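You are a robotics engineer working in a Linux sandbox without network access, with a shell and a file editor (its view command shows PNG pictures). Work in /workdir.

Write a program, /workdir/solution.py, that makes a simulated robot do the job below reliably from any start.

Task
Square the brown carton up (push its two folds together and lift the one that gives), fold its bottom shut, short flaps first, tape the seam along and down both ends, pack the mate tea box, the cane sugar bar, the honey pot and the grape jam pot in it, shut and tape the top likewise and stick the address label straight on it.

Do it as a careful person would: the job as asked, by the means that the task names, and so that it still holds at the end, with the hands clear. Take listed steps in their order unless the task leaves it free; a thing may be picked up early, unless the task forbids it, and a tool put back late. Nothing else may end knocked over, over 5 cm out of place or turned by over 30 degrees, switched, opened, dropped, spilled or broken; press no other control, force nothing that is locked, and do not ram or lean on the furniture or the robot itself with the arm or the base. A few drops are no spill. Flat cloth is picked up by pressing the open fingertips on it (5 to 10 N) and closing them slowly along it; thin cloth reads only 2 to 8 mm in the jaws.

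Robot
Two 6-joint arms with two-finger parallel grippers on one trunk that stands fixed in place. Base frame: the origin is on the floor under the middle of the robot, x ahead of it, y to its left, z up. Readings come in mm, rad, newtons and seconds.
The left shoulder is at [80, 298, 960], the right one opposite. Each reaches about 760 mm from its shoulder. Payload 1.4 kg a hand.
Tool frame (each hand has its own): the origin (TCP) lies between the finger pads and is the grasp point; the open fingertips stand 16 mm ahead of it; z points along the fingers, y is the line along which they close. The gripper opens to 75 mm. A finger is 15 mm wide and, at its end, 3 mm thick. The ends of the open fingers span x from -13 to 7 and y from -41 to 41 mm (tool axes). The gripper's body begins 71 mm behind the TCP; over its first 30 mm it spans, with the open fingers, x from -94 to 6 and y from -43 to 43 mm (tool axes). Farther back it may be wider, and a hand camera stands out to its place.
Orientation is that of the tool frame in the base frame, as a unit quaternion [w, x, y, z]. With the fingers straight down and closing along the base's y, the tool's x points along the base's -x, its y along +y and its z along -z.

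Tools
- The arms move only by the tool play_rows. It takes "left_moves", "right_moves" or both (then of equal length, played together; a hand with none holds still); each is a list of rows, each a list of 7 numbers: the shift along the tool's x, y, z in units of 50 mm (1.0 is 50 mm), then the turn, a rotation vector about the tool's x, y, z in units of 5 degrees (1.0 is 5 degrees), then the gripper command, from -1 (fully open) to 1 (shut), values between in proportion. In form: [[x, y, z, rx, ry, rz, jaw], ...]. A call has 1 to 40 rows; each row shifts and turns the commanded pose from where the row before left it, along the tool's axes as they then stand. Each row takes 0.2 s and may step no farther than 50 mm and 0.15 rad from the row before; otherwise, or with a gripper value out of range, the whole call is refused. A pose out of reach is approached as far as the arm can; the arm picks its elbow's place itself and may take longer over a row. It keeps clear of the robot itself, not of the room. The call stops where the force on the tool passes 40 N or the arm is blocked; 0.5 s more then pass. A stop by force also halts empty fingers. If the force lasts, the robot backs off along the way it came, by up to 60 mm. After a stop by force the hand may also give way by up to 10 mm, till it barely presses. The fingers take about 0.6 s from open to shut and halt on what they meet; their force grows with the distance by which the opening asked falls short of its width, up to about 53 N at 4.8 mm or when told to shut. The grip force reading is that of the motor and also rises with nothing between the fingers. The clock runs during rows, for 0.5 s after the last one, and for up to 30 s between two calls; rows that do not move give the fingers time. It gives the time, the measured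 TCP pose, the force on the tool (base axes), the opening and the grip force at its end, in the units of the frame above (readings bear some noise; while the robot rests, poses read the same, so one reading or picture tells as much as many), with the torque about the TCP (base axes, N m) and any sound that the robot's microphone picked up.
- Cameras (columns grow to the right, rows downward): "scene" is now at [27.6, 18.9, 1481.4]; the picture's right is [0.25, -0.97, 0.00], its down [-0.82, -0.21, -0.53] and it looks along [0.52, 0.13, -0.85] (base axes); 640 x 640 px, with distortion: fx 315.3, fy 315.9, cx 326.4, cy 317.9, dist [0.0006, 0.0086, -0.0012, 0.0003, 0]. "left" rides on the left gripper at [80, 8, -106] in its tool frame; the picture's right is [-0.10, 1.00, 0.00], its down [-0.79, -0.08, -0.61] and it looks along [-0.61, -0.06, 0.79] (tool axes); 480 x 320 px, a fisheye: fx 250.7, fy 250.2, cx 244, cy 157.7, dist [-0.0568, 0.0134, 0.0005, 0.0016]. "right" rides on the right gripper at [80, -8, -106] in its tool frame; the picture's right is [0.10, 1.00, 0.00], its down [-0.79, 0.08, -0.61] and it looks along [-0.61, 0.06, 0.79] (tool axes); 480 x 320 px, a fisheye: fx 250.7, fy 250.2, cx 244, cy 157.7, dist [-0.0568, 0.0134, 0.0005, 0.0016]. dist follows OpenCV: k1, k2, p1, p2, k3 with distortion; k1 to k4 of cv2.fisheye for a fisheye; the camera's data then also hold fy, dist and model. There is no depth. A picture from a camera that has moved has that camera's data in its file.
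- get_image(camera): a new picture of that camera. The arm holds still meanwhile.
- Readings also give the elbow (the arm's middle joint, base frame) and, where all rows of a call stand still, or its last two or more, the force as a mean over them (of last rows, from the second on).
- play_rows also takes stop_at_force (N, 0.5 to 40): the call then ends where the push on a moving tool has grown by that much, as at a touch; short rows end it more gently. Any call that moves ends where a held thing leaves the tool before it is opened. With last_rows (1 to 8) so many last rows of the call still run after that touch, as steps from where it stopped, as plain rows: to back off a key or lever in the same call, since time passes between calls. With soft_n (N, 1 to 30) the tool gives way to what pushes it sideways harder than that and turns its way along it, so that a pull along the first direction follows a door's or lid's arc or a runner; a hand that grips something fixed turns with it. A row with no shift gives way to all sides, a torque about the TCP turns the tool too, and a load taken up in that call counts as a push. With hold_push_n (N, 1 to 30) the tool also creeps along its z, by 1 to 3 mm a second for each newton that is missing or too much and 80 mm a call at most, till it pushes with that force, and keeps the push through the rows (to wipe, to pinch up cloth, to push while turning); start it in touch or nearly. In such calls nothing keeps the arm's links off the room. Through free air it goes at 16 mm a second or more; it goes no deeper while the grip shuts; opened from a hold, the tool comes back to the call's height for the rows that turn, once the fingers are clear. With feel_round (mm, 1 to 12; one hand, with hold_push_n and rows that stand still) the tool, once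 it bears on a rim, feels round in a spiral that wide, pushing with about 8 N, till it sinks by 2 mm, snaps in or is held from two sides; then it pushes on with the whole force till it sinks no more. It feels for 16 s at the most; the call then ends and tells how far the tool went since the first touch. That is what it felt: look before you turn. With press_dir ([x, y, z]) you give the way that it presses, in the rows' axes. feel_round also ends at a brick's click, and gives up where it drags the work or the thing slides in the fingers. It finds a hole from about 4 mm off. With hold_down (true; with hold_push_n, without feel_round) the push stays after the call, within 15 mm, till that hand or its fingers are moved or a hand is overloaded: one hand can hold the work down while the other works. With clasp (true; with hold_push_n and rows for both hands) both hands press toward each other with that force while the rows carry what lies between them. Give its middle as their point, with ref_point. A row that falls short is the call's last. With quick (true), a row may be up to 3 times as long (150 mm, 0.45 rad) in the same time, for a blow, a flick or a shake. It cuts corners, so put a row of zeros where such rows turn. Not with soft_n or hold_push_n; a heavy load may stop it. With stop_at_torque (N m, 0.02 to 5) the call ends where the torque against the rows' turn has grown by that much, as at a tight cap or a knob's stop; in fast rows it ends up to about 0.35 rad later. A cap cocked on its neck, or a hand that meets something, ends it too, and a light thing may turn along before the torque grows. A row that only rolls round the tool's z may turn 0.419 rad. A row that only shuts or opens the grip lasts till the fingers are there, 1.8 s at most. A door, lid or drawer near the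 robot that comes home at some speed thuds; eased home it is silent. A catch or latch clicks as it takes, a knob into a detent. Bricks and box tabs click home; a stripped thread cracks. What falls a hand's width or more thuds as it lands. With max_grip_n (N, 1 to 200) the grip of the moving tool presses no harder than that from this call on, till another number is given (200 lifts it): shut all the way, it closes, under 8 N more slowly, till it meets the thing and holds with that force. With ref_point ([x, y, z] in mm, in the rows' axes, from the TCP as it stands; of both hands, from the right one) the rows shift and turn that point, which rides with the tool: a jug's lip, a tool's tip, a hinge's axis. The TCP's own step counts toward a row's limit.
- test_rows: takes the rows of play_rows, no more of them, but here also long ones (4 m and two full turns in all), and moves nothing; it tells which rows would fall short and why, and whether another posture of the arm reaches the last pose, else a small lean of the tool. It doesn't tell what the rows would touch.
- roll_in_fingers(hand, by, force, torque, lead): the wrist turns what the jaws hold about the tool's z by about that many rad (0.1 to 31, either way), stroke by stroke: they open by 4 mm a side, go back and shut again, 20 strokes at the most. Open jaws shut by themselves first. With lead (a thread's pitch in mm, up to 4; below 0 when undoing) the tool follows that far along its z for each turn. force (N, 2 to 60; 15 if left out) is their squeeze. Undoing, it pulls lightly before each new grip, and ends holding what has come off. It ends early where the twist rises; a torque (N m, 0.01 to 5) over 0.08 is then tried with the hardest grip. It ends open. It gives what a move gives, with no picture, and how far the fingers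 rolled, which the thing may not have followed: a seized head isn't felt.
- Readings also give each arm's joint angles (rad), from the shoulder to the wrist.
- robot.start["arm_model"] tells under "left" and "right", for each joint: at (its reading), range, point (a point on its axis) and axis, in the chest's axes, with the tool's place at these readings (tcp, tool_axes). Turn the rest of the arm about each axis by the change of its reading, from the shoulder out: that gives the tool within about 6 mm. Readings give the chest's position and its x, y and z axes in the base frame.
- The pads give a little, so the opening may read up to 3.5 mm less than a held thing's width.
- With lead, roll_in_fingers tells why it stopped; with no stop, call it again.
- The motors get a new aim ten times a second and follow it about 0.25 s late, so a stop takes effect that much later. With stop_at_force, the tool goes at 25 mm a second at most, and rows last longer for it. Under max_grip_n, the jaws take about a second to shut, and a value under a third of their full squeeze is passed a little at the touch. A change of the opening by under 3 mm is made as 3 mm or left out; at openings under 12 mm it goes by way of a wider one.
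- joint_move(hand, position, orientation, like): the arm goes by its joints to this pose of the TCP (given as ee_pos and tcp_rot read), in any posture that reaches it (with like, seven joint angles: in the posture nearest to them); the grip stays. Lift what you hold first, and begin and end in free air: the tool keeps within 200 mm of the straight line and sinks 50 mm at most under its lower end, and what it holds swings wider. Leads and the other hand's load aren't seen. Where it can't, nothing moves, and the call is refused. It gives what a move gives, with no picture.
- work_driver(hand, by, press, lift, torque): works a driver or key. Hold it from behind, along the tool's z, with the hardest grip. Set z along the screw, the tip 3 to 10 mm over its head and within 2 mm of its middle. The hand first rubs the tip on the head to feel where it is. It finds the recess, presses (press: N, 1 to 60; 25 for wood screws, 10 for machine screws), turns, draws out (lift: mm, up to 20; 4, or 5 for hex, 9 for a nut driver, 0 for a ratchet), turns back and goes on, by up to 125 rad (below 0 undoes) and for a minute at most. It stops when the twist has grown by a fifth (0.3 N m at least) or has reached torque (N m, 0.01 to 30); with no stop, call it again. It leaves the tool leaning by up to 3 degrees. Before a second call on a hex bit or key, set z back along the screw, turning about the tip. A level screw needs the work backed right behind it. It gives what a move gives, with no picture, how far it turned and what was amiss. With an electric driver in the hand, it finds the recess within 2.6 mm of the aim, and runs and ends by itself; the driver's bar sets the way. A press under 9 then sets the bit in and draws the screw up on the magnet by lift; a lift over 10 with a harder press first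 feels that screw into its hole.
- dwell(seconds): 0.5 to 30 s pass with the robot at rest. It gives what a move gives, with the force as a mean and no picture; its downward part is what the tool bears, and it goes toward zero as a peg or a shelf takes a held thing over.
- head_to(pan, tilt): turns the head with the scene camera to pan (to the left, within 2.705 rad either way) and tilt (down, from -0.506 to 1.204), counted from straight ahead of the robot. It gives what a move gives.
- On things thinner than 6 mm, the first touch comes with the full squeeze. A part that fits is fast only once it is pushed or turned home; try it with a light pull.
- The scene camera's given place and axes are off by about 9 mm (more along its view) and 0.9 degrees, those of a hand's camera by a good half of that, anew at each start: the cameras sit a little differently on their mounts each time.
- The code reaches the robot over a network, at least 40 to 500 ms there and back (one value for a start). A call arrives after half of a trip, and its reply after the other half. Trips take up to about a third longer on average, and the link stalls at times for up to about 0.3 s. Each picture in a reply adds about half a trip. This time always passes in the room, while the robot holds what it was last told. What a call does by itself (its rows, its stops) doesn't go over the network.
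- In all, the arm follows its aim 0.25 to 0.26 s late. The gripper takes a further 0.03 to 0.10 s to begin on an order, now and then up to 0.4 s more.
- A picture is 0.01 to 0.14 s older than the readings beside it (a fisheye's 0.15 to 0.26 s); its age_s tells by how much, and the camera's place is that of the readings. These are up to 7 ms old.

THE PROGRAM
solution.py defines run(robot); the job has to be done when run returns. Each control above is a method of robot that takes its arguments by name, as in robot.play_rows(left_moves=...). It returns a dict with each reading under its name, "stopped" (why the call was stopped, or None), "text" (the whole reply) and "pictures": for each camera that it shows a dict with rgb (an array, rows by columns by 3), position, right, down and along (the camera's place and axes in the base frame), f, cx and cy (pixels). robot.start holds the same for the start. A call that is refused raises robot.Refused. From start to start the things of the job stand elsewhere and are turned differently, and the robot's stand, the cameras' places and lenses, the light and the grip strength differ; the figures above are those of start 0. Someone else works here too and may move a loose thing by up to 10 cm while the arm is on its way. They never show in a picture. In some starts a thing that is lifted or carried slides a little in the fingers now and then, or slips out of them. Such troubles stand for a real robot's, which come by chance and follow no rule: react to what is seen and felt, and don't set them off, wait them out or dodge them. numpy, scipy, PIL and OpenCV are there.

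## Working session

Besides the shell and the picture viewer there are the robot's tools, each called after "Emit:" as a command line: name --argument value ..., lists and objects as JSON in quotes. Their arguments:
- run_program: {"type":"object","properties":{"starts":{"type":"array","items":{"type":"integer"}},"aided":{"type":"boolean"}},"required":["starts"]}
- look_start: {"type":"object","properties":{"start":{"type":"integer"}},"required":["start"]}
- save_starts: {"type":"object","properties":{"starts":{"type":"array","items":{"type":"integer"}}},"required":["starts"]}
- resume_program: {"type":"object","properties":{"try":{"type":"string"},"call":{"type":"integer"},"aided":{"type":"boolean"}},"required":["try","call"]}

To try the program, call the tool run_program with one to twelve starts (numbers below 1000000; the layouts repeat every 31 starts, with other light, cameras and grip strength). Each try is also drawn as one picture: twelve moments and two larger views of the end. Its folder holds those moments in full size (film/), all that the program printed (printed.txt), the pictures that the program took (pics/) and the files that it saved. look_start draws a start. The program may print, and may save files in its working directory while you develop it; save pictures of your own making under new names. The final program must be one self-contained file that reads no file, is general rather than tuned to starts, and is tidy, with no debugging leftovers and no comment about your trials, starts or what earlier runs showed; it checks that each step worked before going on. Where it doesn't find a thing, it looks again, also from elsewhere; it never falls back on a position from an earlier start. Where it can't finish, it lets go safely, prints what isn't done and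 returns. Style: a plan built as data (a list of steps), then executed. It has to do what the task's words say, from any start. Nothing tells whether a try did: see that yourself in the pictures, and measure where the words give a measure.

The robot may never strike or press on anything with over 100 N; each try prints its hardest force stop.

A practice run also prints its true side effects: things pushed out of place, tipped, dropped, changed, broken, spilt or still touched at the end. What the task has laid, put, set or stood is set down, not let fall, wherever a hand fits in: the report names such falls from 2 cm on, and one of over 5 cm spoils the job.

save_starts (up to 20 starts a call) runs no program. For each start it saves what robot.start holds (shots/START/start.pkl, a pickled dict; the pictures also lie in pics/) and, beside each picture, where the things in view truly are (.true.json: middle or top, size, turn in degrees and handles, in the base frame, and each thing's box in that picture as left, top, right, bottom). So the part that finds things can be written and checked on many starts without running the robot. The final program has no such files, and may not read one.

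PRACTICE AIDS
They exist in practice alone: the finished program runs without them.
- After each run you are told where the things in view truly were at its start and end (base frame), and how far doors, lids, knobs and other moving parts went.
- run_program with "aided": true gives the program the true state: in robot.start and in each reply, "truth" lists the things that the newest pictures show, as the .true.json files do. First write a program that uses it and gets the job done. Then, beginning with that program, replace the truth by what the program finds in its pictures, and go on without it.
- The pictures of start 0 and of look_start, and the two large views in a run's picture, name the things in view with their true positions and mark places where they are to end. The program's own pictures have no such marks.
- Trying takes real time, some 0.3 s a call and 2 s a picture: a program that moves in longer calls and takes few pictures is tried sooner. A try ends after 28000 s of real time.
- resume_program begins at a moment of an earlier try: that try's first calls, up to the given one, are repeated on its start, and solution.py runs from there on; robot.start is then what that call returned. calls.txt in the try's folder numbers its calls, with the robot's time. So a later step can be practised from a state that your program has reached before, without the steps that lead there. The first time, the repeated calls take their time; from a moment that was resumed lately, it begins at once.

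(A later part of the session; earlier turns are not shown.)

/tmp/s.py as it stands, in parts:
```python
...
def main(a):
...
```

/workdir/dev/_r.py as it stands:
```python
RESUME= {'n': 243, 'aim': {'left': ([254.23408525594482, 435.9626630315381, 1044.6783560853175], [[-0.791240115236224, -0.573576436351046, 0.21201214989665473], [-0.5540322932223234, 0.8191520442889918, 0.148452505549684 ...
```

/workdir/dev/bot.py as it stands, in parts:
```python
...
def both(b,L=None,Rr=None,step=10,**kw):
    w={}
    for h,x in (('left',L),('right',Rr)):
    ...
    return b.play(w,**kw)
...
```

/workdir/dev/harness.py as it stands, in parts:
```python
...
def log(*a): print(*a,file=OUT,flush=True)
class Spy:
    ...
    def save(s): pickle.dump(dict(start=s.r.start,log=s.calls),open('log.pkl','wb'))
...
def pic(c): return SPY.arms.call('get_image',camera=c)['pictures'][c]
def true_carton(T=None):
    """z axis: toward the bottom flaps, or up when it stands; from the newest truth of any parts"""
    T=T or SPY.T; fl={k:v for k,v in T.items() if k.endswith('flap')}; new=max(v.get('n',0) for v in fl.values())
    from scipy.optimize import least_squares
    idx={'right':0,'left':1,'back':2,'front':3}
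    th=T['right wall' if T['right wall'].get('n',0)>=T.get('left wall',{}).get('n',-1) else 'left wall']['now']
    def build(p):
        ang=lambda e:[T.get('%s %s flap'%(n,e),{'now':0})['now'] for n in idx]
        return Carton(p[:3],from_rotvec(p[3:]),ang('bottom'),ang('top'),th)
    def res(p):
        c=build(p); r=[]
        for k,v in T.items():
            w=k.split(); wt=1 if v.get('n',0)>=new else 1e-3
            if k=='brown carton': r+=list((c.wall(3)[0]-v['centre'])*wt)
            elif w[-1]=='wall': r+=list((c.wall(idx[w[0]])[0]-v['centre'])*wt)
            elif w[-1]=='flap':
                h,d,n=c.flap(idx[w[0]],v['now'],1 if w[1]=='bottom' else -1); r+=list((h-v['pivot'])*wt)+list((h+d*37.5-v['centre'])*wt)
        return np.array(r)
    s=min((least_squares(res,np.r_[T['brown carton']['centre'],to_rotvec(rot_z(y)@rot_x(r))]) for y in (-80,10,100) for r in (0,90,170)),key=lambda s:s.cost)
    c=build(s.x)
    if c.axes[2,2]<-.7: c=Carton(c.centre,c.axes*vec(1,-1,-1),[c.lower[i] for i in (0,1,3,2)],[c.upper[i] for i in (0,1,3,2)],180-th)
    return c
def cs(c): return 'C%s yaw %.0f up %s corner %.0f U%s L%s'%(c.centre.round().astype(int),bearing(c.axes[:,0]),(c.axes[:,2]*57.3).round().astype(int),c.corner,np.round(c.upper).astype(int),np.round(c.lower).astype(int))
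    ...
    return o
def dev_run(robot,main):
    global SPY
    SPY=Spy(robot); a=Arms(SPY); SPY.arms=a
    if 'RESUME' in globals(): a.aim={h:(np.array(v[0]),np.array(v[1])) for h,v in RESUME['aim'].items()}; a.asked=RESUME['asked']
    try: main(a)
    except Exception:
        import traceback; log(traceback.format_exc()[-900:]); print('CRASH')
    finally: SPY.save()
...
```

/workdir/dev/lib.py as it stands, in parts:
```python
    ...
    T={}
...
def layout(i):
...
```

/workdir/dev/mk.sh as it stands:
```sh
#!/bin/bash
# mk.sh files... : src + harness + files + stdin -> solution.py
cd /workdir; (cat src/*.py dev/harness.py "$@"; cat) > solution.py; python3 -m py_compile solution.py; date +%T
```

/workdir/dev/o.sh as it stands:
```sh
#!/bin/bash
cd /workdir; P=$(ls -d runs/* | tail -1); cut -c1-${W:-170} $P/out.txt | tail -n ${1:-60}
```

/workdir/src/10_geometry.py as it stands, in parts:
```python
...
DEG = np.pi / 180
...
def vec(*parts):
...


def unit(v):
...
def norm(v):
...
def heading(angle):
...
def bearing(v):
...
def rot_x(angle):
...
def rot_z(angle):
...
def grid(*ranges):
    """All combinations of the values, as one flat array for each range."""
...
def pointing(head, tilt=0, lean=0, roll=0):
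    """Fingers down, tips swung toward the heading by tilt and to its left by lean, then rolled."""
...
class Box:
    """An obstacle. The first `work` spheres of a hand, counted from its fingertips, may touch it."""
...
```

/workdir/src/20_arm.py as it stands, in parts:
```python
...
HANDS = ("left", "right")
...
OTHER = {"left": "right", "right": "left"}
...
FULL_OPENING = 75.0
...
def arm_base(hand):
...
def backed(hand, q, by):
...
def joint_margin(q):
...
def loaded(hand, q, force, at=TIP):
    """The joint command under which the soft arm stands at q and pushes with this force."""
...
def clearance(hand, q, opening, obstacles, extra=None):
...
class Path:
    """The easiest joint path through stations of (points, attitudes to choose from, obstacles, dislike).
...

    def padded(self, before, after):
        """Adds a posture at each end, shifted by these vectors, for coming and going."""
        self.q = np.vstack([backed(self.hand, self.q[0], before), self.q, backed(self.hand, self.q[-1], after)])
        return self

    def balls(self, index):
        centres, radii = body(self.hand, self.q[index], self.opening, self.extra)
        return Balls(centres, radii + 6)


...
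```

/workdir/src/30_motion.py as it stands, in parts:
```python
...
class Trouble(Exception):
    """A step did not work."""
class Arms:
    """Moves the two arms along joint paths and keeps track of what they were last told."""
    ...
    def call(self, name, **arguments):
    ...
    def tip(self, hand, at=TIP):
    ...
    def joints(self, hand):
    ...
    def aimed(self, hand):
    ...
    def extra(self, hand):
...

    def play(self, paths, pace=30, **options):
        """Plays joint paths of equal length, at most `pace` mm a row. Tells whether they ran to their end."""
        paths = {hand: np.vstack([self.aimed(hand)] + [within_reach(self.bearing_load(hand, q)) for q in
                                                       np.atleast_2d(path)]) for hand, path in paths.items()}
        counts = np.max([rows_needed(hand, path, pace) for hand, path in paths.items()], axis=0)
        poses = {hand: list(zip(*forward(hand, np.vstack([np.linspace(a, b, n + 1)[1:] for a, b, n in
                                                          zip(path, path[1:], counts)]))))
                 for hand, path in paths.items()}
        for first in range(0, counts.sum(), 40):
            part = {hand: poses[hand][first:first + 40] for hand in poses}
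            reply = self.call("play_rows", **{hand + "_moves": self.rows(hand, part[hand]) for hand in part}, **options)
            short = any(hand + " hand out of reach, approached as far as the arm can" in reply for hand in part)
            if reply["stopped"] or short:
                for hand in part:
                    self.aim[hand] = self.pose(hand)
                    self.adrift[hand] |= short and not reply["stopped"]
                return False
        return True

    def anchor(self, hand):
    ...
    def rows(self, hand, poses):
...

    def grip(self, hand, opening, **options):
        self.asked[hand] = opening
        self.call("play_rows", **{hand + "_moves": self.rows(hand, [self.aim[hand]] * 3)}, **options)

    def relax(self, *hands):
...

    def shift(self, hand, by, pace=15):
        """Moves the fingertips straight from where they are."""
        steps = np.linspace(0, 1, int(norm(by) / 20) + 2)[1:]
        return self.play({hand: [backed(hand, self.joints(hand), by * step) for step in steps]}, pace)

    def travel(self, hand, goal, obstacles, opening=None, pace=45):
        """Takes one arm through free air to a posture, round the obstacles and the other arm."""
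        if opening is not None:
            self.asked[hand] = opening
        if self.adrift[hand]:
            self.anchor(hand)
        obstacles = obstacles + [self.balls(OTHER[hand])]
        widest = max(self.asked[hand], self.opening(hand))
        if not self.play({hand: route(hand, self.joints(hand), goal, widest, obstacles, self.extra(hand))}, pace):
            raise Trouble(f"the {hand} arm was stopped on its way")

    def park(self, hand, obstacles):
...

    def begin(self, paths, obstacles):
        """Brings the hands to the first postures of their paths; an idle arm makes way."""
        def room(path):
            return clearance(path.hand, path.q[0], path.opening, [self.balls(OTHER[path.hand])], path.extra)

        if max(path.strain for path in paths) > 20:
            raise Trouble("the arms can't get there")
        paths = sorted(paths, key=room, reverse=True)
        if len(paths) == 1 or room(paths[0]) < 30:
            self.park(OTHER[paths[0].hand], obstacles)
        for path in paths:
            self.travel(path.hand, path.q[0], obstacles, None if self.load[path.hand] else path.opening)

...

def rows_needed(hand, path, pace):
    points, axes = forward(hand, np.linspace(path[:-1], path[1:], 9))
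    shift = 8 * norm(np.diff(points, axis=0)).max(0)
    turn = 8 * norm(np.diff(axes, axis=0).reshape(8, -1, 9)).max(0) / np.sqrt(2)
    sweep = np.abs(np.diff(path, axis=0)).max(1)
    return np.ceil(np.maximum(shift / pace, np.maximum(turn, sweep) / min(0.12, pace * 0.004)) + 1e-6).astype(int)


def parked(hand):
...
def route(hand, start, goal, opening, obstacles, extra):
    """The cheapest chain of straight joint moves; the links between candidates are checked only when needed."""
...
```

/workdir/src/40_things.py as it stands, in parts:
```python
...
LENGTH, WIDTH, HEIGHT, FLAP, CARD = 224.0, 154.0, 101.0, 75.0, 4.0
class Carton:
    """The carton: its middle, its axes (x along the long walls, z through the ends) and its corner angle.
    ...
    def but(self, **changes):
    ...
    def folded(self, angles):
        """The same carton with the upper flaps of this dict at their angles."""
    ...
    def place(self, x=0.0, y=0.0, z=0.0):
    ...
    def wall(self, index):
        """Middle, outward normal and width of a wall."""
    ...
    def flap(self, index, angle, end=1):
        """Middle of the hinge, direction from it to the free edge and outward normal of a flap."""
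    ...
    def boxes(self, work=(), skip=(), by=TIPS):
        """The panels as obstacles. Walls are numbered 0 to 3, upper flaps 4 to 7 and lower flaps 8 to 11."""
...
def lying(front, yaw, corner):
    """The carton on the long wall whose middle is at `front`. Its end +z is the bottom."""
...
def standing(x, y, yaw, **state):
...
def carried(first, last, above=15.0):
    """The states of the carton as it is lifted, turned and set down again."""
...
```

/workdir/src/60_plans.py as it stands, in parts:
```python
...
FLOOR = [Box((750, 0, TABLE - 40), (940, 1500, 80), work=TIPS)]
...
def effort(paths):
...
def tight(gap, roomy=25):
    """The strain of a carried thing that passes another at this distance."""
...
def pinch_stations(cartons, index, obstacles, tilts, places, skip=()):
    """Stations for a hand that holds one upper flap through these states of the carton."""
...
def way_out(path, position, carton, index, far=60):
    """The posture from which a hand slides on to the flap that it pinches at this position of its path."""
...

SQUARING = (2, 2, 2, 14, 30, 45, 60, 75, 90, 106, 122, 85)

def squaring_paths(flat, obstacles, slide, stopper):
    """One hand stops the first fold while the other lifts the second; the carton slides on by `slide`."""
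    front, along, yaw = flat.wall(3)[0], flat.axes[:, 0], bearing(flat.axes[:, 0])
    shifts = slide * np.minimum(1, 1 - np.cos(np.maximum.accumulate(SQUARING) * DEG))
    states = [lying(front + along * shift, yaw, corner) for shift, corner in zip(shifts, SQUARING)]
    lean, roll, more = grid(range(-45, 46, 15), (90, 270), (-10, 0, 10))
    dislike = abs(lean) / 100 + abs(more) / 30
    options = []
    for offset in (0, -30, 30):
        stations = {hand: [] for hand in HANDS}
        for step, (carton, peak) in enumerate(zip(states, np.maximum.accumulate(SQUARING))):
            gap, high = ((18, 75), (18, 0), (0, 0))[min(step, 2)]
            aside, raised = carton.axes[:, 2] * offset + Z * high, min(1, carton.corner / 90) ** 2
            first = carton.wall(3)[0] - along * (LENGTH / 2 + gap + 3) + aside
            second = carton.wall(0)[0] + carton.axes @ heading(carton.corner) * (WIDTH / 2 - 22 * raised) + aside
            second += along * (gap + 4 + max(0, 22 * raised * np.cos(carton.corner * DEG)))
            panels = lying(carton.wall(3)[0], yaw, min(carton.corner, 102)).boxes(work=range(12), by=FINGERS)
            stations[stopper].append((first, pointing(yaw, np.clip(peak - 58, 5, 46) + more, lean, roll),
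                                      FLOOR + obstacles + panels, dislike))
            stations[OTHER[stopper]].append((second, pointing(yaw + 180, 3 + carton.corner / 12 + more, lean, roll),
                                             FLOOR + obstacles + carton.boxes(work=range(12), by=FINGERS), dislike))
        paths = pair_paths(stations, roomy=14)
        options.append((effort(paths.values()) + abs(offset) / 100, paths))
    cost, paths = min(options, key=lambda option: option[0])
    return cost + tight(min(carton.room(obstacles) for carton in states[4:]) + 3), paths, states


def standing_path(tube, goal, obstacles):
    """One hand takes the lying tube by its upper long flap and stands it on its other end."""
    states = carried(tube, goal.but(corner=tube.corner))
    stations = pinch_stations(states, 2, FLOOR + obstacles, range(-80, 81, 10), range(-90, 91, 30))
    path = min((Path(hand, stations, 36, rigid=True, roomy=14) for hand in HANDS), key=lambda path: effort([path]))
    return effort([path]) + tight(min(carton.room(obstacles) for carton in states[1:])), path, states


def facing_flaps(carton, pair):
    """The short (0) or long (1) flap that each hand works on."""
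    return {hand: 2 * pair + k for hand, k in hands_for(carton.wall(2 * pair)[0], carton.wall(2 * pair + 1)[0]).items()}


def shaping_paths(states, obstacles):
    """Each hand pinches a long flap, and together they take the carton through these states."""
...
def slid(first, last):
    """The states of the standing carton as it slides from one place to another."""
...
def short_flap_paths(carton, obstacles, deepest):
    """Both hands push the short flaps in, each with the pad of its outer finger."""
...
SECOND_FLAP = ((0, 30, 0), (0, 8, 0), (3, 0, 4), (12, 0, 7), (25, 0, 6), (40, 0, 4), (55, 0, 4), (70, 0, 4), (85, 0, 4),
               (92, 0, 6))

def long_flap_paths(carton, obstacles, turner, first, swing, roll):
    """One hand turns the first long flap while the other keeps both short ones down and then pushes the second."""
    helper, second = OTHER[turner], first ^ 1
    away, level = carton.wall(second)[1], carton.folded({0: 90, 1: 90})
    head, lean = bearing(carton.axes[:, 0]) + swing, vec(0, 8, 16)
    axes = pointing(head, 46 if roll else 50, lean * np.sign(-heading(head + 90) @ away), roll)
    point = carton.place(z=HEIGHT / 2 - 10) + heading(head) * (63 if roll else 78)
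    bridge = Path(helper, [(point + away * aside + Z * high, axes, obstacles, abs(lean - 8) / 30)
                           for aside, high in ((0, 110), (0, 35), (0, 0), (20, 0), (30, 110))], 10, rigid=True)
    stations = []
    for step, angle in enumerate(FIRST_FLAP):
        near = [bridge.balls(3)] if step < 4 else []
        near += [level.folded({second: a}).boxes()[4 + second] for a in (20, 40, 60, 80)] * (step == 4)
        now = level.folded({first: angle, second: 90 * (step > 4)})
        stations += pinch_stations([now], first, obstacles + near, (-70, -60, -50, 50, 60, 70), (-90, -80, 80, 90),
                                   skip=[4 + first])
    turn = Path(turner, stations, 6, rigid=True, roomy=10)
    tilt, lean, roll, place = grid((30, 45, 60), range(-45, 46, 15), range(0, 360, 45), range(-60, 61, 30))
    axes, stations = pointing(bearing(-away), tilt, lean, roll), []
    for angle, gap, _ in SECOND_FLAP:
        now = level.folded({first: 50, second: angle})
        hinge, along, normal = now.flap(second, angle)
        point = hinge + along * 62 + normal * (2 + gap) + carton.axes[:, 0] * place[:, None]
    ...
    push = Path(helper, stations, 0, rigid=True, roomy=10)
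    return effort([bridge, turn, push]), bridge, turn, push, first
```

```bash
cd /workdir; python3 - <<'EOF'
s=open('src/60_plans.py').read()
s=s.replace('''    shifts = slide * np.minimum(1, 1 - np.cos(np.maximum.accumulate(SQUARING) * DEG))
    states = [lying(front + along * shift, yaw, corner) for shift, corner in zip(shifts, SQUARING)]
''','''    corners = np.maximum(SQUARING, flat.corner)
    peaks = np.maximum.accumulate(corners)
    shifts = slide * np.minimum(1, np.cos(flat.corner * DEG) - np.cos(peaks * DEG))
    states = [lying(front + along * shift, yaw, corner) for shift, corner in zip(shifts, corners)]
''').replace("zip(states, np.maximum.accumulate(SQUARING))","zip(states, peaks)")
s=s.replace("gap, high = ((18, 75), (18, 0), (0, 0))[min(step, 2)]","gap, high = {0: (20, 75), 1: (20, 0), len(states) - 1: (20, 12)}.get(step, (0, 0))")
s=s.replace("SQUARING = (2, 2, 2, 14, 30, 45, 60, 75, 90, 106, 122, 85)","SQUARING = (2, 2, 2, 14, 30, 45, 60, 75, 90, 106, 122, 100, 80)")
s=s.replace("def long_flap_paths(carton, obstacles, turner, first, swing, roll):","def long_flap_paths(carton, obstacles):")
s=s.replace('''    helper, second = OTHER[turner], first ^ 1
    away, level''','''    turner, helper, first, second = "left", "right", 2, 3
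    away, level''')
s=s.replace('''    head, lean = bearing(carton.axes[:, 0]) + swing, vec(0, 8, 16)
    axes = pointing(head, 46 if roll else 50, lean * np.sign(-heading(head + 90) @ away), roll)
    point = carton.place(z=HEIGHT / 2 - 10) + heading(head) * (63 if roll else 78)
''','''    lean, swing = grid((0, -8, -16), (-10, 0, 10))
    axes = pointing(bearing(-carton.axes[:, 0]) + swing, 46, lean, 180)
    point = carton.place(-63, -swing, HEIGHT / 2 - 10)
''').replace("axes, obstacles, abs(lean - 8) / 30)\n","axes, obstacles, abs(lean + 8) / 30 + abs(swing) / 15)\n")
s=s.replace("return effort([bridge, turn, push]), bridge, turn, push, first","return effort([bridge, turn, push]), bridge, turn, push")
s=s.replace("(-70, -60, -50, 50, 60, 70), (-90, -80, 80, 90),","range(50, 81, 5), (-95, -85),")
open('src/60_plans.py','w').write(s)
s=open('src/30_motion.py').read()
s=s.replace('''    def play(self, paths, pace=30, **options):
        """Plays joint paths of equal length, at most `pace` mm a row. Tells whether they ran to their end."""''','''    def play(self, paths, pace=30, **options):
        """Plays joint paths of equal length, at most `pace` mm a row."""''')
s=s.replace('''                return False
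        return True
''','''                raise Trouble("an arm was stopped on its way")
''')
s=s.replace('''        if not self.play({hand: route(hand, self.joints(hand), goal, widest, obstacles, self.extra(hand))}, pace):
            raise Trouble(f"the {hand} arm was stopped on its way")
''','''        self.play({hand: route(hand, self.joints(hand), goal, widest, obstacles, self.extra(hand))}, pace)
''')
s=s.replace('''        return self.play({hand: [backed''','''        self.play({hand: [backed''')
a=s.index("    def begin(self"); b=s.index("def rows_needed")
s=s[:a]+'''    def begin(self, starts, obstacles, opening=None):
        """Brings the hands to these postures; an arm that is in the way, or has no posture, is parked first."""
        def room(hand):
            return clearance(hand, starts[hand], FULL_OPENING, [self.balls(OTHER[hand])], self.extra(hand))

        hands = sorted(starts, key=room, reverse=True)
        if len(hands) == 1 or room(hands[0]) < 30:
            self.park(OTHER[hands[0]], obstacles)
        for hand in hands:
            self.travel(hand, starts[hand], obstacles, opening)


'''+s[b:]
s=s.replace('''    def grip(self, hand, opening, **options):
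        self.asked[hand] = opening
        self.call("play_rows", **{hand + "_moves": self.rows(hand, [self.aim[hand]] * 3)}, **options)
''','''    def grip(self, opening, *hands, **options):
        self.asked.update(dict.fromkeys(hands, opening))
        self.call("play_rows", **{hand + "_moves": self.rows(hand, [self.aim[hand]] * 4) for hand in hands}, **options)
''')
s=s.replace('''    def shift(self, hand, by, pace=15):
        """Moves the fingertips straight from where they are."""
        steps = np.linspace(0, 1, int(norm(by) / 20) + 2)[1:]
        self.play({hand: [backed(hand, self.joints(hand), by * step) for step in steps]}, pace)
''','''    def shift(self, ways, pace=15):
        """Moves the fingertips of each hand straight from where they are."""
        parts = np.linspace(0, 1, int(max(map(norm, ways.values())) / 20) + 2)[1:]
        self.play({hand: [backed(hand, self.joints(hand), by * part) for part in parts] for hand, by in ways.items()}, pace)
''')
open('src/30_motion.py','w').write(s)
s=open('src/20_arm.py').read()
a=s.index("    def padded("); b=s.index("    def balls(self, index)")
s=s[:a]+s[b:]
open('src/20_arm.py','w').write(s)
EOF
cat >> src/60_plans.py <<'EOF'


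def cheapest(options, good, tries=99):
    """The first plan that costs no more than `good`, else the best of those tried."""
    best = None
    for _, plan in zip(range(tries), options):
        best = plan if best is None or plan[0] < best[0] else best
        if best[0] <= good:
            break
    return best


def sound(plan, what):
    if plan[0] > 20:
        raise Trouble(f"there is no room or reach to {what}")
    return plan[1:]


def closing_places(things, lower, near):
    """Places where the flaps can be folded, the roomiest and nearest first."""
    places = [standing(x, y, yaw, lower=[lower] * 4) for x, y, yaw in
              zip(*grid(range(420, 501, 20), range(-70, 111, 30), (-64, -72)))]
    return sorted(places, key=lambda place: tight(place.room(things), 70) + norm((place.centre - near)[:2]) / 400
                  + norm(place.centre[:2] - vec(460, -10)) / 200)
EOF
cat > src/70_job.py <<'EOF'
# ---------------------------------------------------------------- the job


class Job:
    """The steps of the job. Each looks at how things stand, does what is missing and checks it."""

    def __init__(self, arms, eyes):
        self.arms, self.eyes = arms, eyes
        self.things, self.carton = {}, None

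    def around(self, *skip):
        return [thing for name, thing in self.things.items() if name not in skip]

    def everything(self, *skip):
        return FLOOR + self.around(*skip) + (self.carton.boxes() if self.carton else [])

    def park(self):
        for hand in sorted(HANDS, key=lambda hand: -self.arms.tip(hand)[2]):
            self.arms.park(hand, self.everything())

    def look_at_carton(self, expected=None):
        self.carton = expected or self.carton
        self.park()
        self.carton = self.eyes.carton(self.carton)
        return self.carton

    def survey(self):
        self.park()
        self.carton, self.things = self.eyes.survey()

    def pinch(self, *hands):
        self.arms.grip(0, *hands)
        if min(map(self.arms.opening, hands)) < 1:
            raise Trouble("the fingers missed the flap")

    def square_up(self):
        arms, flat, things = self.arms, self.carton, self.around()
        plans = (squaring_paths(flat, things, slide, "left") for slide in (145, 100, 50))
        paths, states = sound(cheapest(plans, 2), "square the carton up")
        stopper, lifter = "left", "right"

        def squeezing(step, force):
            carton = states[step]
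            diagonal = unit(carton.axes @ (X * LENGTH + heading(carton.corner) * WIDTH))
            return {stopper: loaded(stopper, paths[stopper].q[step], diagonal * vec(force, force, 0) - Z * 2),
                    lifter: loaded(lifter, paths[lifter].q[step], -diagonal * force - Z * 2 * (step < 3))}

        def span():
            return norm(arms.tip(stopper) - arms.tip(lifter))

        arms.begin({hand: path.q[0] for hand, path in paths.items()}, self.everything(), 0)
        arms.play(squeezing(1, 0), 12)
        arms.play(squeezing(2, 7), 6)
        flat_span = span()
        arms.play(squeezing(3, 7), 8)
        for force in (8, 12, 15, 18, 22):
            arms.play(squeezing(4, force), 6)
            note("squeeze", force, span() - flat_span)
            if span() < flat_span - 14 or flat.corner > 20:
                break
        rest = [squeezing(step, force) for step, force in enumerate((6, 4, 3, 3, 3, 3, 0, 0), 5)]
        arms.play({hand: [both[hand] for both in rest[:6]] for hand in HANDS}, 8)
        note("peak")
        arms.play({hand: [both[hand] for both in rest[6:]] for hand in HANDS}, 8)
        along = flat.axes[:, 0]
        arms.shift({stopper: Z * 70 - along * 20, lifter: Z * 70 + along * 15})
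        if self.look_at_carton(states[-1]).corner < 55:
            raise Trouble("the carton fell flat again")

    def stand_bottom_up(self):
        arms, tube, things = self.arms, self.carton, self.around()
        goals = closing_places(things, 0, tube.centre)[:24:3]
        goals += [standing(*tube.centre[:2] + vec(ahead, 0), bearing(tube.axes[:, 0])) for ahead in (30, 0, 60)]
        path, states = sound(cheapest((standing_path(tube, goal, things) for goal in goals), 3), "stand the carton up")
        hand = path.hand
        arms.begin({hand: way_out(path, 0, tube, 2)}, self.everything(), 44)
        arms.play({hand: path.q[0]}, 12)
        self.pinch(hand)
        arms.play({hand: [loaded(hand, q, Z * 1.3) for q in path.q[1:-1]]}, 14)
        note("carried")
        arms.play({hand: loaded(hand, path.q[-1], -Z)}, 6)
        note("down")
        arms.relax(hand)
        arms.grip(40, hand)
        arms.play({hand: way_out(path, -1, states[-1], 2)}, 12)
        if self.look_at_carton(states[-1]).axes[2, 2] < 0.95:
            raise Trouble("the carton does not stand")

    def reshape(self, paths, states):
        arms, flaps = self.arms, facing_flaps(states[-1], 1)
        arms.begin({hand: way_out(paths[hand], 0, states[0], flaps[hand]) for hand in HANDS}, self.everything(), 44)
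        arms.play({hand: paths[hand].q[0] for hand in HANDS}, 12)
        self.pinch(*HANDS)
        for step in range(1, len(states)):
            arms.play({hand: paths[hand].q[step] for hand in HANDS}, 12)
            note("shape", states[step].corner)
        arms.relax(*HANDS)
        arms.grip(40, *HANDS)
        arms.play({hand: way_out(paths[hand], -1, states[-1], flaps[hand]) for hand in HANDS}, 12)
        self.look_at_carton(states[-1])

    def true_up(self):
        """Card springs back, so the corners are bent well past square before the carton is left square."""
        tube, things = self.carton, self.around()

        def through(bent, goal):
            bent = bent.but(corner=152)
            return shaping_paths([tube] + slid(tube, bent) + slid(bent, goal.but(corner=88)), things)

        goal = self.closing_place()
        self.reshape(*sound(cheapest((through(bent, goal) for bent in (goal, tube)), 4), "true the carton up"))

    def closing_place(self):
        things = self.around()
        places = closing_places(things, 90 * (self.carton.centre[2] < 830), self.carton.centre)
        plans = ((long_flap_paths(place, FLOOR + things)[0] + tight(place.room(things)), place) for place in places)
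        return sound(cheapest(plans, 3.5, 12), "fold the flaps")[0]

    def fold_short_flaps(self):
        arms, carton = self.arms, self.carton
        paths, = sound(short_flap_paths(carton, FLOOR + self.around(), 135), "fold the short flaps")
        arms.begin({hand: paths[hand].q[0] for hand in HANDS}, self.everything(), 44)
        arms.play({hand: paths[hand].pushing[1:] for hand in HANDS}, 10)
        note("short")
        arms.play({hand: paths[hand].q[-2:3:-1] for hand in HANDS}, 10)
        arms.shift(dict.fromkeys(HANDS, Z * 75))
        if min(self.look_at_carton(carton.folded({0: 78, 1: 78})).upper[:2]) < 60:
            raise Trouble("a short flap stands open")

    def fold_long_flaps(self):
        arms, carton = self.arms, self.carton
        bridge, turn, push = sound(long_flap_paths(carton, FLOOR + self.around()), "fold the long flaps")
        away = carton.wall(3)[1]

        def turning(step, force=vec(0, 0, -8)):
            return loaded("left", turn.q[step], force)

        arms.begin({"left": way_out(turn, 0, carton, 2)}, self.everything(), 44)
        arms.play({"left": turn.q[0]}, 12)
        self.pinch("left")
        arms.travel("right", bridge.q[0], self.everything(), 10)
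        arms.play({"right": [bridge.q[1]] + [loaded("right", q, -Z * 4, vec(-45, 0, -30)) for q in bridge.q[2:4]]}, 10)
        note("bridge")
        arms.play({"left": [turning(step) for step in range(4)]}, 8)
        note("42")
        arms.play({"right": bridge.q[4]}, 12)
        arms.play({"left": turning(4)}, 8)
        note("50")
        self.carton = carton.folded({0: 90, 1: 90, 2: 50})
        arms.travel("right", push.q[0], self.everything(), 0)
        arms.play({"right": push.q[1]}, 10)
        pushes = [loaded("right", q, -carton.flap(3, max(0, angle - 15 * (angle < 80)))[2] * force)
                  for q, (angle, _, force) in zip(push.q, SECOND_FLAP)]
        holds = [turning(4, away * 0.8 * force * np.cos(angle * DEG) - Z * 8) for angle, _, force in SECOND_FLAP]
        arms.play({"right": pushes[2:], "left": holds[2:]}, 8)
        note("second")
        arms.play({"left": [turning(5, -Z * 3), turning(6, -Z * 3)]}, 8)
        note("68")
        arms.play({"left": [turn.q[5], turn.q[4], turn.q[3]]}, 8)
        arms.play({"right": [push.q[7], push.q[6], backed("right", push.q[5], Z * 20), backed("right", push.q[5], Z * 70)]}, 10)
        note("off")
        self.turn = turn
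EOF
python3 - <<'EOF'
s=open('/workdir/dev/harness.py').read()
a=s.index("def dev_run")
s=s[:a]+'''NOTES=True
def note(say,*more):
    if not NOTES: return
    pic('scene'); a=SPY.arms
    log('#%d'%SPY.n,say,*[round(float(m),1) if isinstance(m,(float,np.floating)) else m for m in more],cs(like(true_carton(),JOB.carton)),*['%s%s F%s'%(h[0],a.tip(h).round().astype(int),a.push(h).round().astype(int)) for h in HANDS if np.abs(a.aimed(h)-parked(h)).max()>.1],a.reply.get('heard',''))
def like(c,e):
    if e is None: return c
    if c.axes[:,2]@e.axes[:,2]<-.5 and abs(c.axes[2,2])<.7: c=Carton(c.centre,c.axes*vec(1,-1,-1),[c.lower[i] for i in (0,1,3,2)],[c.upper[i] for i in (0,1,3,2)],180-c.corner)
    if c.axes[:,0]@e.axes[:,0]<0: c=Carton(c.centre,c.axes*vec(-1,-1,1),[c.upper[i] for i in (1,0,3,2)],[c.lower[i] for i in (1,0,3,2)],c.corner)
    return c
NAMES={'mate tea box':'tea','cane sugar bar':'sugar','honey pot':'honey','grape jam pot':'jam','label feeder':'feeder','red tape gun':'gun'}
class TrueEyes:
    def carton(s,e):
        pic('scene'); c=like(true_carton(),e); log('#%d'%SPY.n,'LOOK',cs(c)); return c
    def survey(s):
        pic('scene'); T=SPY.T; th={NAMES[n]:Box(t['centre'],t['size'],rot_z(t['yaw'])) for n,t in T.items() if n in NAMES}
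        if 'feeder' not in th: t=T['address label']; th['feeder']=Box(vec(*t['centre'][:2],777)+rot_z(t['yaw'])@vec(0,26,0),(120,118,75),rot_z(t['yaw']))
        t=T['brown carton']; return lying(np.array(t['centre']),t['yaw'],2),th
def snap():
    import base64; return base64.b64encode(pickle.dumps({k:freeze(v) for k,v in vars(JOB).items() if k not in('arms','eyes')}|{'_load':freeze(JOB.arms.load)})).decode()
def freeze(v):
    if isinstance(v,dict): return {k:freeze(x) for k,x in v.items()}
    if isinstance(v,(list,tuple)): return [freeze(x) for x in v]
    if type(v).__name__ in globals() and hasattr(v,'__dict__'): return {'__c':type(v).__name__,**freeze(vars(v))}
    return v
def thaw(v):
    if isinstance(v,list): return [thaw(x) for x in v]
    if isinstance(v,dict):
        d={k:thaw(x) for k,x in v.items() if k!='__c'}
        if '__c' not in v: return d
        o=object.__new__(globals()[v['__c']]); o.__dict__.update(d); return o
    return v
def do(*names):
    for n in names:
        n,*arg=n.split(); t=time.process_time(); getattr(JOB,n)(*arg); SPY.calls[-1]['snap']=snap(); log('== #%d'%SPY.n,n,*arg,'done t=%d cpu %d'%(SPY.arms.reply['time_s'],time.process_time()-t))
def dev_run(robot,main):
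    global SPY,JOB
    SPY=Spy(robot); a=Arms(SPY); SPY.arms=a; JOB=Job(a,TrueEyes()); SPY.snap=snap
    if 'RESUME' in globals():
        a.aim={h:(np.array(v[0]),np.array(v[1])) for h,v in RESUME['aim'].items()}; a.asked=RESUME['asked']
        if RESUME['snap']:
            import base64; d=thaw(pickle.loads(base64.b64decode(RESUME['snap']))); a.load=d.pop('_load'); vars(JOB).update(d)
    try: main(a)
    except Exception:
        import traceback; log(traceback.format_exc()[-700:]); print('CRASH')
    finally: SPY.save()
def run(robot): dev_run(robot,main)
'''
open('/workdir/dev/harness.py','w').write(s)
EOF
cat > /tmp/t.py <<'EOF'
import sys
exec(open('/workdir/dev/lib.py').read())
for i in range(int(sys.argv[1]),31,2):
    if i==13: continue
    flat,th=layout(i); things=list(th.values()); t=time.time()
    _,p,st=cheapest((squaring_paths(flat,things,s,'left') for s in (145,100,50)),2); tube=st[-1].but(corner=75); tube=lying(tube.wall(3)[0],bearing(tube.axes[:,0]),75)
    goals = closing_places(things, 0, tube.centre)[:24:3]
    goals += [standing(*tube.centre[:2] + vec(ahead, 0), bearing(tube.axes[:, 0])) for ahead in (30, 0, 60)]
    c,p,S=cheapest((standing_path(tube, goal, things) for goal in goals), 3)
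    print(i,tube.centre[:2].round(),round(bearing(tube.axes[:,0])),'%.1f'%c,p.hand,np.c_[tuple(grid(range(-80, 81, 10),(0,180), range(-90, 91, 30)))][p.picks[0]],S[-1].centre[:2].round(),round(bearing(S[-1].axes[:,0])),int(joint_margin(p.q).min()),'%.0fs'%(time.time()-t))
EOF
export OMP_NUM_THREADS=1 OPENBLAS_NUM_THREADS=1; python3 /tmp/t.py 0 > /tmp/o0 & python3 /tmp/t.py 1 > /tmp/o1; wait; cat /tmp/o0 /tmp/o1
```

```text
0 [438.  -0.] -98 194.6 left [ 80. 180. -30.] [498.  -0.] -98 -6 2s
2 [455. -14.] -66 35.1 left [30.  0.  0.] [440.  20.] -64 9 3s
4 [ 434. -164.] -122 64.3 left [ 80.   0. -30.] [500. -70.] -72 5 3s
6 [450.   6.] -91 196.5 left [40.  0. 90.] [440.  80.] -64 -4 2s
8 [ 480. -213.] -90 0.2 left [50.  0.  0.] [440. -70.] -64 17 1s
10 [518. -83.] -89 51.2 left [50.  0. 30.] [460. -10.] -64 4 3s
12 [499. -16.] -70 4.0 left [40.  0. 30.] [420.  20.] -64 9 3s
14 [510. -47.] -77 1.3 left [40.  0.  0.] [440. -10.] -72 4 1s
16 [ 517. -122.] -84 0.4 left [40.  0.  0.] [460. -10.] -64 12 1s
18 [431.  15.] -99 216.8 left [ 80. 180.   0.] [491.  15.] -99 -7 1s
20 [ 521. -100.] -92 1.6 left [40.  0.  0.] [460. -10.] -64 3 2s
22 [ 478. -122.] -119 62.0 left [ 80.   0. -30.] [500. -70.] -72 5 3s
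24 [ 480. -119.] -94 51.3 left [50.  0. 30.] [440. -70.] -64 3 2s
26 [404.  76.] -92 193.7 right [-60. 180. -90.] [434.  76.] -92 -4 2s
28 [533. -84.] -81 0.5 left [40.  0.  0.] [460. -10.] -64 9 1s
30 [ 427. -172.] -84 1.0 left [60.  0.  0.] [460. -10.] -72 7 1s
1 [ 429. -169.] -93 2.0 left [50.  0.  0.] [460. -70.] -64 4 2s
3 [438. -66.] -108 111.0 left [ 80. 180. -30.] [438. -66.] -108 3 3s
5 [ 461. -154.] -76 0.4 left [40.  0.  0.] [460. -10.] -64 20 2s
7 [ 428. -185.] -88 0.9 left [60.  0.  0.] [460. -70.] -72 7 2s
9 [ 509. -102.] -91 1.6 left [40.  0.  0.] [460. -10.] -64 3 2s
11 [487. -80.] -74 1.9 left [40.  0.  0.] [460. -10.] -64 10 5s
15 [447. -76.] -89 69.2 left [30.  0. 30.] [420.  50.] -64 5 2s
17 [549. -25.] -73 1.1 left [40.  0.  0.] [480.  20.] -64 7 3s
19 [461. -37.] -99 116.9 left [ 80. 180. -60.] [461. -37.] -99 0 1s
21 [ 458. -184.] -80 0.6 left [40.  0.  0.] [440. -40.] -64 22 1s
23 [480. -13.] -90 101.6 left [40.  0. 90.] [420.  50.] -72 1 3s
25 [475. -67.] -108 126.8 left [80.  0. 90.] [460. -10.] -72 1 6s
27 [ 482. -153.] -90 0.9 left [50.  0.  0.] [460. -70.] -72 6 3s
29 [ 443. -198.] -89 0.3 left [50.  0.  0.] [440. -40.] -64 12 2s
```

```bash
cd /workdir; python3 - <<'EOF'
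s=open('src/60_plans.py').read()
a=s.index("def standing_path"); b=s.index("def facing_flaps")
s=s[:a]+'''def carrying_path(tube, goal, obstacles, flaps, above):
    """One hand pinches one of these flaps and carries the carton to its goal."""
    states = carried(tube, goal.but(corner=tube.corner), above)
    options = []
    for index in flaps:
        places = range(-90, 91, 30) if index > 1 else (-50, -25, 0, 25, 50)
        stations = pinch_stations(states, index, FLOOR + obstacles, range(-90, 91, 10), places)
        options += [(Path(hand, stations, 36, rigid=True, roomy=14), index) for hand in HANDS]
    path, index = min(options, key=lambda option: effort(option[:1]))
    return effort([path]) + tight(min(carton.room(obstacles) for carton in states[2:]) + 3), path, index, states


'''+s[b:]
open('src/60_plans.py','w').write(s)
EOF
cat > /tmp/t.py <<'EOF'
import sys
exec(open('/workdir/dev/lib.py').read())
far=[Box((2000,0,0),(1,1,1))]
for yaw in ((-45,-58) if sys.argv[1]=='0' else (-70,-85)):
  print(yaw)
  for x in (440,490,540,590):
    out=[]
    for y in (-150,-100,-50,0,50,100):
        tube=lying(vec(x,y)-heading(yaw)[:2]*20,yaw,75)
        out.append('%4.0f'%min(carrying_path(tube,standing(460,gy,-66),far,[2],15)[0] for gy in (np.clip(y,-70,80),)))
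    print(x,*out)
EOF
export OMP_NUM_THREADS=1 OPENBLAS_NUM_THREADS=1; python3 /tmp/t.py 0 > /tmp/o0 & python3 /tmp/t.py 1 > /tmp/o1; wait; cat /tmp/o0 /tmp/o1
```

```text
-45
440    0    0    0    1   34   35
490    0    0    0    0    2   34
540    0    0    0    0    0   34
590    0    0    0    0    0    0
-58
440    0    0    2   36   38  141
490    0    0    0    1   35   81
540    0    0    0    0   34   38
590    0    0    0    0    0    4
-70
440    0    2   51   82  127  127
490    0    0    1   81   82  127
540    0    0    1   35   39  126
590    0    0    0    0    2   82
-85
440    2   52  127  216  200  132
490    0   51   81  127  136  127
540    0    1   51   81   82  127
590    0    0    1   51   59   69
```

```bash
cd /workdir; cat >> src/60_plans.py <<'EOF'


def standing_plan(tube, things):
    """Stands the lying tube bottom up, if possible where its flaps can be folded."""
    goals = closing_places(things, 0, tube.centre)[:12:3] + [standing(*tube.centre[:2], bearing(tube.axes[:, 0]))]
    return cheapest((carrying_path(tube, goal, things, [2], 15) for goal in goals), 3)


def dragging_plan(tube, things):
    """Drags the lying tube round until the left hand can stand it up."""
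    places = [tube.but(centre=vec(x, y, tube.centre[2]), axes=rot_z(bearing(vec(x, y, 0) - arm_base("left")) - by) @ rot_x(90))
              for x, y, by in zip(*grid(range(450, 601, 30), range(-150, 61, 30), (14, 24)))]
    places.sort(key=lambda place: tight(place.room(things), 50) + norm(place.centre - tube.centre) / 150
                + norm(place.axes - tube.axes).sum() / 3)

    def plan(place):
        cost, *rest = carrying_path(tube, place, things, [0, 1], 2)
        return (cost + (cost < 20 and standing_plan(place, things)[0] / 2), *rest)

    return cheapest(map(plan, places), 4, 14)
EOF
cat > /tmp/t.py <<'EOF'
import sys
exec(open('/workdir/dev/lib.py').read())
for i in range(int(sys.argv[1]),31,2):
    if i==13: continue
    flat,th=layout(i); things=list(th.values()); t=time.time()
    _,p,st=cheapest((squaring_paths(flat,things,s,'left') for s in (145,100,50)),2); tube=lying(st[-1].wall(3)[0],bearing(flat.axes[:,0]),75)
    c,p,k,S=standing_plan(tube,things)
    if c<3: continue
    c2,p,k,S=dragging_plan(tube,things)
    print(i,tube.centre[:2].round(),round(bearing(tube.axes[:,0])),'%.0f %.1f'%(c,c2),p.hand,k,np.c_[tuple(grid(range(-90, 91, 10),(0,180), range(-50, 51, 25)))][p.picks[0]],S[-1].centre[:2].round(),round(bearing(S[-1].axes[:,0])),int(joint_margin(p.q).min()),int(min(s.room(things) for s in S[2:])),'%.0fs'%(time.time()-t))
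EOF
export OMP_NUM_THREADS=1 OPENBLAS_NUM_THREADS=1; python3 /tmp/t.py 0 > /tmp/o0 & python3 /tmp/t.py 1 > /tmp/o1; wait; cat /tmp/o0 /tmp/o1
```

```text
0 [437.  -7.] -98 212 1.1 right 1 [-20.   0.   0.] [450.   0.] -52 10 22 1s
2 [457. -20.] -66 35 0.9 right 1 [-20.   0.   0.] [480.   0.] -60 19 30 2s
4 [ 430. -169.] -122 60 2.4 right 1 [-30.   0.   0.] [ 450. -120.] -71 14 33 6s
6 [450.  -1.] -91 182 1.7 right 1 [-20.   0.   0.] [510.  30.] -45 18 5 3s
12 [502. -22.] -70 34 0.3 left 1 [-20.   0.   0.] [510. -30.] -60 17 53 3s
18 [430.   8.] -99 209 3.1 right 0 [ 20. 180.   0.] [540.  30.] -53 11 1 3s
22 [ 475. -127.] -119 62 2.2 right 1 [-30.   0.   0.] [ 480. -120.] -69 17 44 3s
26 [403.  70.] -92 208 3.4 right 1 [-30.   0.   0.] [510.  60.] -42 32 9 5s
3 [436. -73.] -108 62 2.8 right 1 [-30.   0.   0.] [480.   0.] -60 30 41 2s
15 [447. -82.] -89 81 1.4 right 1 [-20.   0.   0.] [450. -30.] -64 17 31 2s
19 [460. -44.] -99 127 0.5 right 1 [-20.   0.   0.] [480. -30.] -52 9 23 2s
23 [480. -20.] -90 127 0.9 right 1 [-20.   0.   0.] [480.   0.] -60 19 31 1s
25 [473. -73.] -108 81 1.0 right 1 [-20.   0.   0.] [450. -60.] -67 14 45 3s
```

```bash
cd /workdir; python3 - <<'EOF'
s=open('src/70_job.py').read()
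a=s.index("    def stand_bottom_up"); b=s.index("    def reshape")
s=s[:a]+'''    def carry(self, path, index, states):
        arms, hand = self.arms, path.hand
        arms.begin({hand: way_out(path, 0, states[0], index)}, self.everything(), 48)
        arms.play({hand: path.q[0]}, 12)
        self.pinch(hand)
        note("pinched")
        arms.play({hand: [loaded(hand, q, Z * 1.3) for q in path.q[1:-1]]}, 14)
        note("carried")
        arms.play({hand: loaded(hand, path.q[-1], -Z)}, 6)
        note("down")
        arms.relax(hand)
        arms.grip(40, hand)
        arms.play({hand: way_out(path, -1, states[-1], index)}, 12)
        self.look_at_carton(states[-1])

    def stand_bottom_up(self):
        plan = standing_plan(self.carton, self.around())
        if plan[0] > 3.5:
            self.carry(*sound(dragging_plan(self.carton, self.around()), "turn the carton"))
            plan = standing_plan(self.carton, self.around())
        self.carry(*sound(plan, "stand the carton up"))
        if self.carton.axes[2, 2] < 0.95:
            raise Trouble("the carton does not stand")

'''+s[b:]
open('src/70_job.py','w').write(s)
EOF
dev/mk.sh <<'EOF'
def main(a):
    do('survey','square_up','stand_bottom_up','true_up','fold_short_flaps','fold_long_flaps')
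EOF
```

```text
08:09:52
```

Emit:
run_program --starts '[0]' --aided true

```text
start 0: the program ran to its end; ended at 6 s after 3 calls; force stops 0; side effects: none; picture: runs/054_start0/film.png
truly, at the start (base frame, mm): mate tea box middle [347.0, 433.0, 761.0], turned -77.0 degrees; brown carton inside top [416.0, 163.0, 818.0], turned -98.0 degrees; cane sugar bar middle [457.0, 488.0, 758.0], turned -33.0 degrees; honey pot middle [359.0, -201.0, 763.0], turned 124.0 degrees; grape jam pot middle [531.0, -196.0, 763.0], turned -28.0 degrees; address label middle [633.0, 322.0, 815.0], turned -121.0 degrees; brown carton back bottom flap middle [352.0, 20.0, 751.0], turned to 0.0 degrees (shut 90.0, open 0.0); brown carton back wall middle [440.0, 8.0, 751.0], turned to 178.0 degrees (shut 90.0, open 0.0); brown carton left bottom flap middle [381.0, 203.0, 748.0], turned to 0.0 degrees (shut 90.0, open 0.0); brown carton front bottom flap middle [373.0, 169.0, 742.0], turned to 0.0 degrees (shut 90.0, open 0.0); brown carton left wall middle [465.0, 192.0, 748.0], turned to 2.0 degrees (shut 90.0, open 0.0); brown carton back top flap middle [528.0, -4.0, 751.0], turned to 0.0 degrees (shut 90.0, open 0.0); brown carton left top flap middle [550.0, 180.0, 748.0], turned to 0.0 degrees (shut 90.0, open 0.0); brown carton front top flap middle [549.0, 145.0, 742.0], turned to 0.0 degrees (shut 90.0, open 0.0); label feeder middle [655.0, 308.0, 777.0], turned -121.0 degrees
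truly, at the end (base frame, mm): mate tea box middle [347.0, 433.0, 761.0], turned -77.0 degrees; brown carton inside top [416.0, 163.0, 818.0], turned -98.0 degrees; cane sugar bar middle [457.0, 488.0, 758.0], turned -33.0 degrees; honey pot middle [359.0, -201.0, 763.0], turned 124.0 degrees; grape jam pot middle [531.0, -196.0, 763.0], turned -28.0 degrees; address label middle [633.0, 322.0, 815.0], turned -121.0 degrees; red tape gun middle [503.0, -366.0, 769.0], turned 2.0 degrees; brown carton left bottom flap middle [381.0, 203.0, 748.0], turned to 0.0 degrees (shut 90.0, open 0.0); brown carton front bottom flap middle [373.0, 169.0, 742.0], turned to 0.0 degrees (shut 90.0, open 0.0); brown carton left wall middle [465.0, 192.0, 748.0], turned to 2.0 degrees (shut 90.0, open 0.0)
truly, parts that move: brown carton back bottom flap turns from 90 (shut) to 0 (open) degrees: 0 at the start, 0 to 0 on the way, 0 at the end; brown carton back wall turns from 90 (shut) to 0 (open) degrees: 178 at the start, 178 to 178 on the way, 178 at the end; brown carton left bottom flap turns from 90 (shut) to 0 (open) degrees: 0 at the start, 0 to 0 on the way, 0 at the end; brown carton front bottom flap turns from 90 (shut) to 0 (open) degrees: 0 at the start, 0 to 0 on the way, 0 at the end; brown carton left wall turns from 90 (shut) to 0 (open) degrees: 2 at the start, 2 to 2 on the way, 2 at the end; brown carton back top flap turns from 90 (shut) to 0 (open) degrees: 0 at the start, 0 to 0 on the way, 0 at the end; brown carton left top flap turns from 90 (shut) to 0 (open) degrees: 0 at the start, 0 to 0 on the way, 0 at the end; brown carton front top flap turns from 90 (shut) to 0 (open) degrees: 0 at the start, 0 to 0 on the way, 0 at the end
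CRASH
```

```bash
cd /workdir; W=200 dev/o.sh 70
```

```text
    ~~^^^^^^^^^^^^^^^^^^^^^^^^^^^^^^^^^^^^^^^^^^^^^^^^^^^^^^^^^^^^^^^^^^^^^^^^^^^^^^^^^^^^^^^
  File "solution.py", line 1080, in do
    n,*arg=n.split(); t=time.process_time(); getattr(JOB,n)(*arg); SPY.calls[-1]['snap']=snap(); log('== #%d'%SPY.n,n,*arg,'done t=%d cpu %d'%(SPY.arms.reply['time_s'],time.process_time()-t))
                                             ~~~~~~~~~~~~~~^^^^^^
  File "solution.py", line 848, in survey
    self.carton, self.things = self.eyes.survey()
                               ~~~~~~~~~~~~~~~~^^
  File "solution.py", line 1063, in survey
    t=T['brown carton']; return lying(np.array(t['centre']),t['yaw'],2),th
      ~^^^^^^^^^^^^^^^^
KeyError: 'brown carton'
```

```bash
cd /workdir; python3 - <<'EOF'
s=open('dev/harness.py').read()
s=s.replace("t=T['brown carton']; return lying(np.array(t['centre']),t['yaw'],2),th","t=T['inside']; return lying(np.array(t['top'])+rot_z(t['yaw'])@vec(0,44.5,0),t['yaw'],2),th")
s=s.replace("""    th=T['right wall' if T['right wall'].get('n',0)>=T.get('left wall',{}).get('n',-1) else 'left wall']['now']
""","""    th=max([(T[k].get('n',0),abs(180*(k[0]=='b')-T[k]['now'])) for k in ('right wall','left wall','back wall') if k in T])[1]
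""").replace("np.r_[T['brown carton']['centre'],to_rotvec","np.r_[450,0,830,to_rotvec")
open('dev/harness.py','w').write(s)
EOF
cat > dev/all.py <<'EOF'
def main(a):
    do('survey','square_up','stand_bottom_up','true_up','fold_short_flaps','fold_long_flaps')
EOF
dev/mk.sh < dev/all.py
```

```text
08:11:37
```

Emit:
run_program --starts '[0]' --aided true

```text
start 0: the program ran to its end; ended at 66 s after 27 calls; force stops 0; side effects: none; picture: runs/055_start0/film.png
truly, at the start (base frame, mm): mate tea box middle [347.0, 433.0, 761.0], turned -77.0 degrees; brown carton inside top [416.0, 163.0, 818.0], turned -98.0 degrees; cane sugar bar middle [457.0, 488.0, 758.0], turned -33.0 degrees; honey pot middle [359.0, -201.0, 763.0], turned 124.0 degrees; grape jam pot middle [531.0, -196.0, 763.0], turned -28.0 degrees; address label middle [633.0, 322.0, 815.0], turned -121.0 degrees; brown carton back bottom flap middle [352.0, 20.0, 751.0], turned to 0.0 degrees (shut 90.0, open 0.0); brown carton back wall middle [440.0, 8.0, 751.0], turned to 178.0 degrees (shut 90.0, open 0.0); brown carton left bottom flap middle [381.0, 203.0, 748.0], turned to 0.0 degrees (shut 90.0, open 0.0); brown carton front bottom flap middle [373.0, 169.0, 742.0], turned to 0.0 degrees (shut 90.0, open 0.0); brown carton left wall middle [465.0, 192.0, 748.0], turned to 2.0 degrees (shut 90.0, open 0.0); brown carton back top flap middle [528.0, -4.0, 751.0], turned to 0.0 degrees (shut 90.0, open 0.0); brown carton left top flap middle [550.0, 180.0, 748.0], turned to 0.0 degrees (shut 90.0, open 0.0); brown carton front top flap middle [549.0, 145.0, 742.0], turned to 0.0 degrees (shut 90.0, open 0.0); label feeder middle [655.0, 308.0, 777.0],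 turned -121.0 degrees
truly, at the end (base frame, mm): brown carton middle [431.0, -5.0, 742.0], turned -104.0 degrees; mate tea box middle [347.0, 433.0, 761.0], turned -77.0 degrees; brown carton inside top [388.0, 5.0, 818.0], turned -104.0 degrees; cane sugar bar middle [457.0, 488.0, 758.0], turned -33.0 degrees; honey pot middle [359.0, -201.0, 763.0], turned 124.0 degrees; grape jam pot middle [531.0, -196.0, 763.0], turned -28.0 degrees; address label middle [633.0, 322.0, 815.0], turned -121.0 degrees; brown carton left bottom flap middle [371.0, 105.0, 817.0], turned to -0.0 degrees (shut 90.0, open 0.0); brown carton left wall middle [453.0, 85.0, 817.0], turned to 75.4 degrees (shut 90.0, open 0.0); brown carton back bottom flap middle [336.0, -21.0, 891.0], turned to -0.0 degrees (shut 90.0, open 0.0); brown carton front bottom flap middle [345.0, 16.0, 742.0], turned to 0.1 degrees (shut 90.0, open 0.0); brown carton back wall middle [422.0, -42.0, 891.0], turned to 104.6 degrees (shut 90.0, open 0.0); brown carton left top flap middle [535.0, 64.0, 817.0], turned to 1.4 degrees (shut 90.0, open 0.0); brown carton right bottom flap middle [317.0, -112.0, 816.0], turned to -0.0 degrees (shut 90.0, open 0.0); brown carton back top flap middle [508.0, -63.0, 891.0], turned to -0.1 degrees (shut 90.0, open 0.0); brown carton front top flap middle [517.0, -27.0, 742.0], turned to 0.0 degrees (shut 90.0, open 0.0)
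truly, parts that move: brown carton back bottom flap turns from 90 (shut) to 0 (open) degrees: 0 at the start, 0 to 0 on the way, -0 at the end; brown carton back wall turns from 90 (shut) to 0 (open) degrees: 178 at the start, 48.7 to 178 on the way, 104.6 at the end; brown carton left bottom flap turns from 90 (shut) to 0 (open) degrees: 0 at the start, 0 to 0 on the way, -0 at the end; brown carton front bottom flap turns from 90 (shut) to 0 (open) degrees: 0 at the start, 0 to 0.1 on the way, 0.1 at the end; brown carton left wall turns from 90 (shut) to 0 (open) degrees: 2 at the start, 2 to 131.3 on the way, 75.4 at the end; brown carton back top flap turns from 90 (shut) to 0 (open) degrees: 0 at the start, -0.1 to 0 on the way, -0.1 at the end; brown carton left top flap turns from 90 (shut) to 0 (open) degrees: 0 at the start, 0 to 3.3 on the way, 1.4 at the end; brown carton front top flap turns from 90 (shut) to 0 (open) degrees: 0 at the start, 0 to 0 on the way, 0 at the end
CRASH
```

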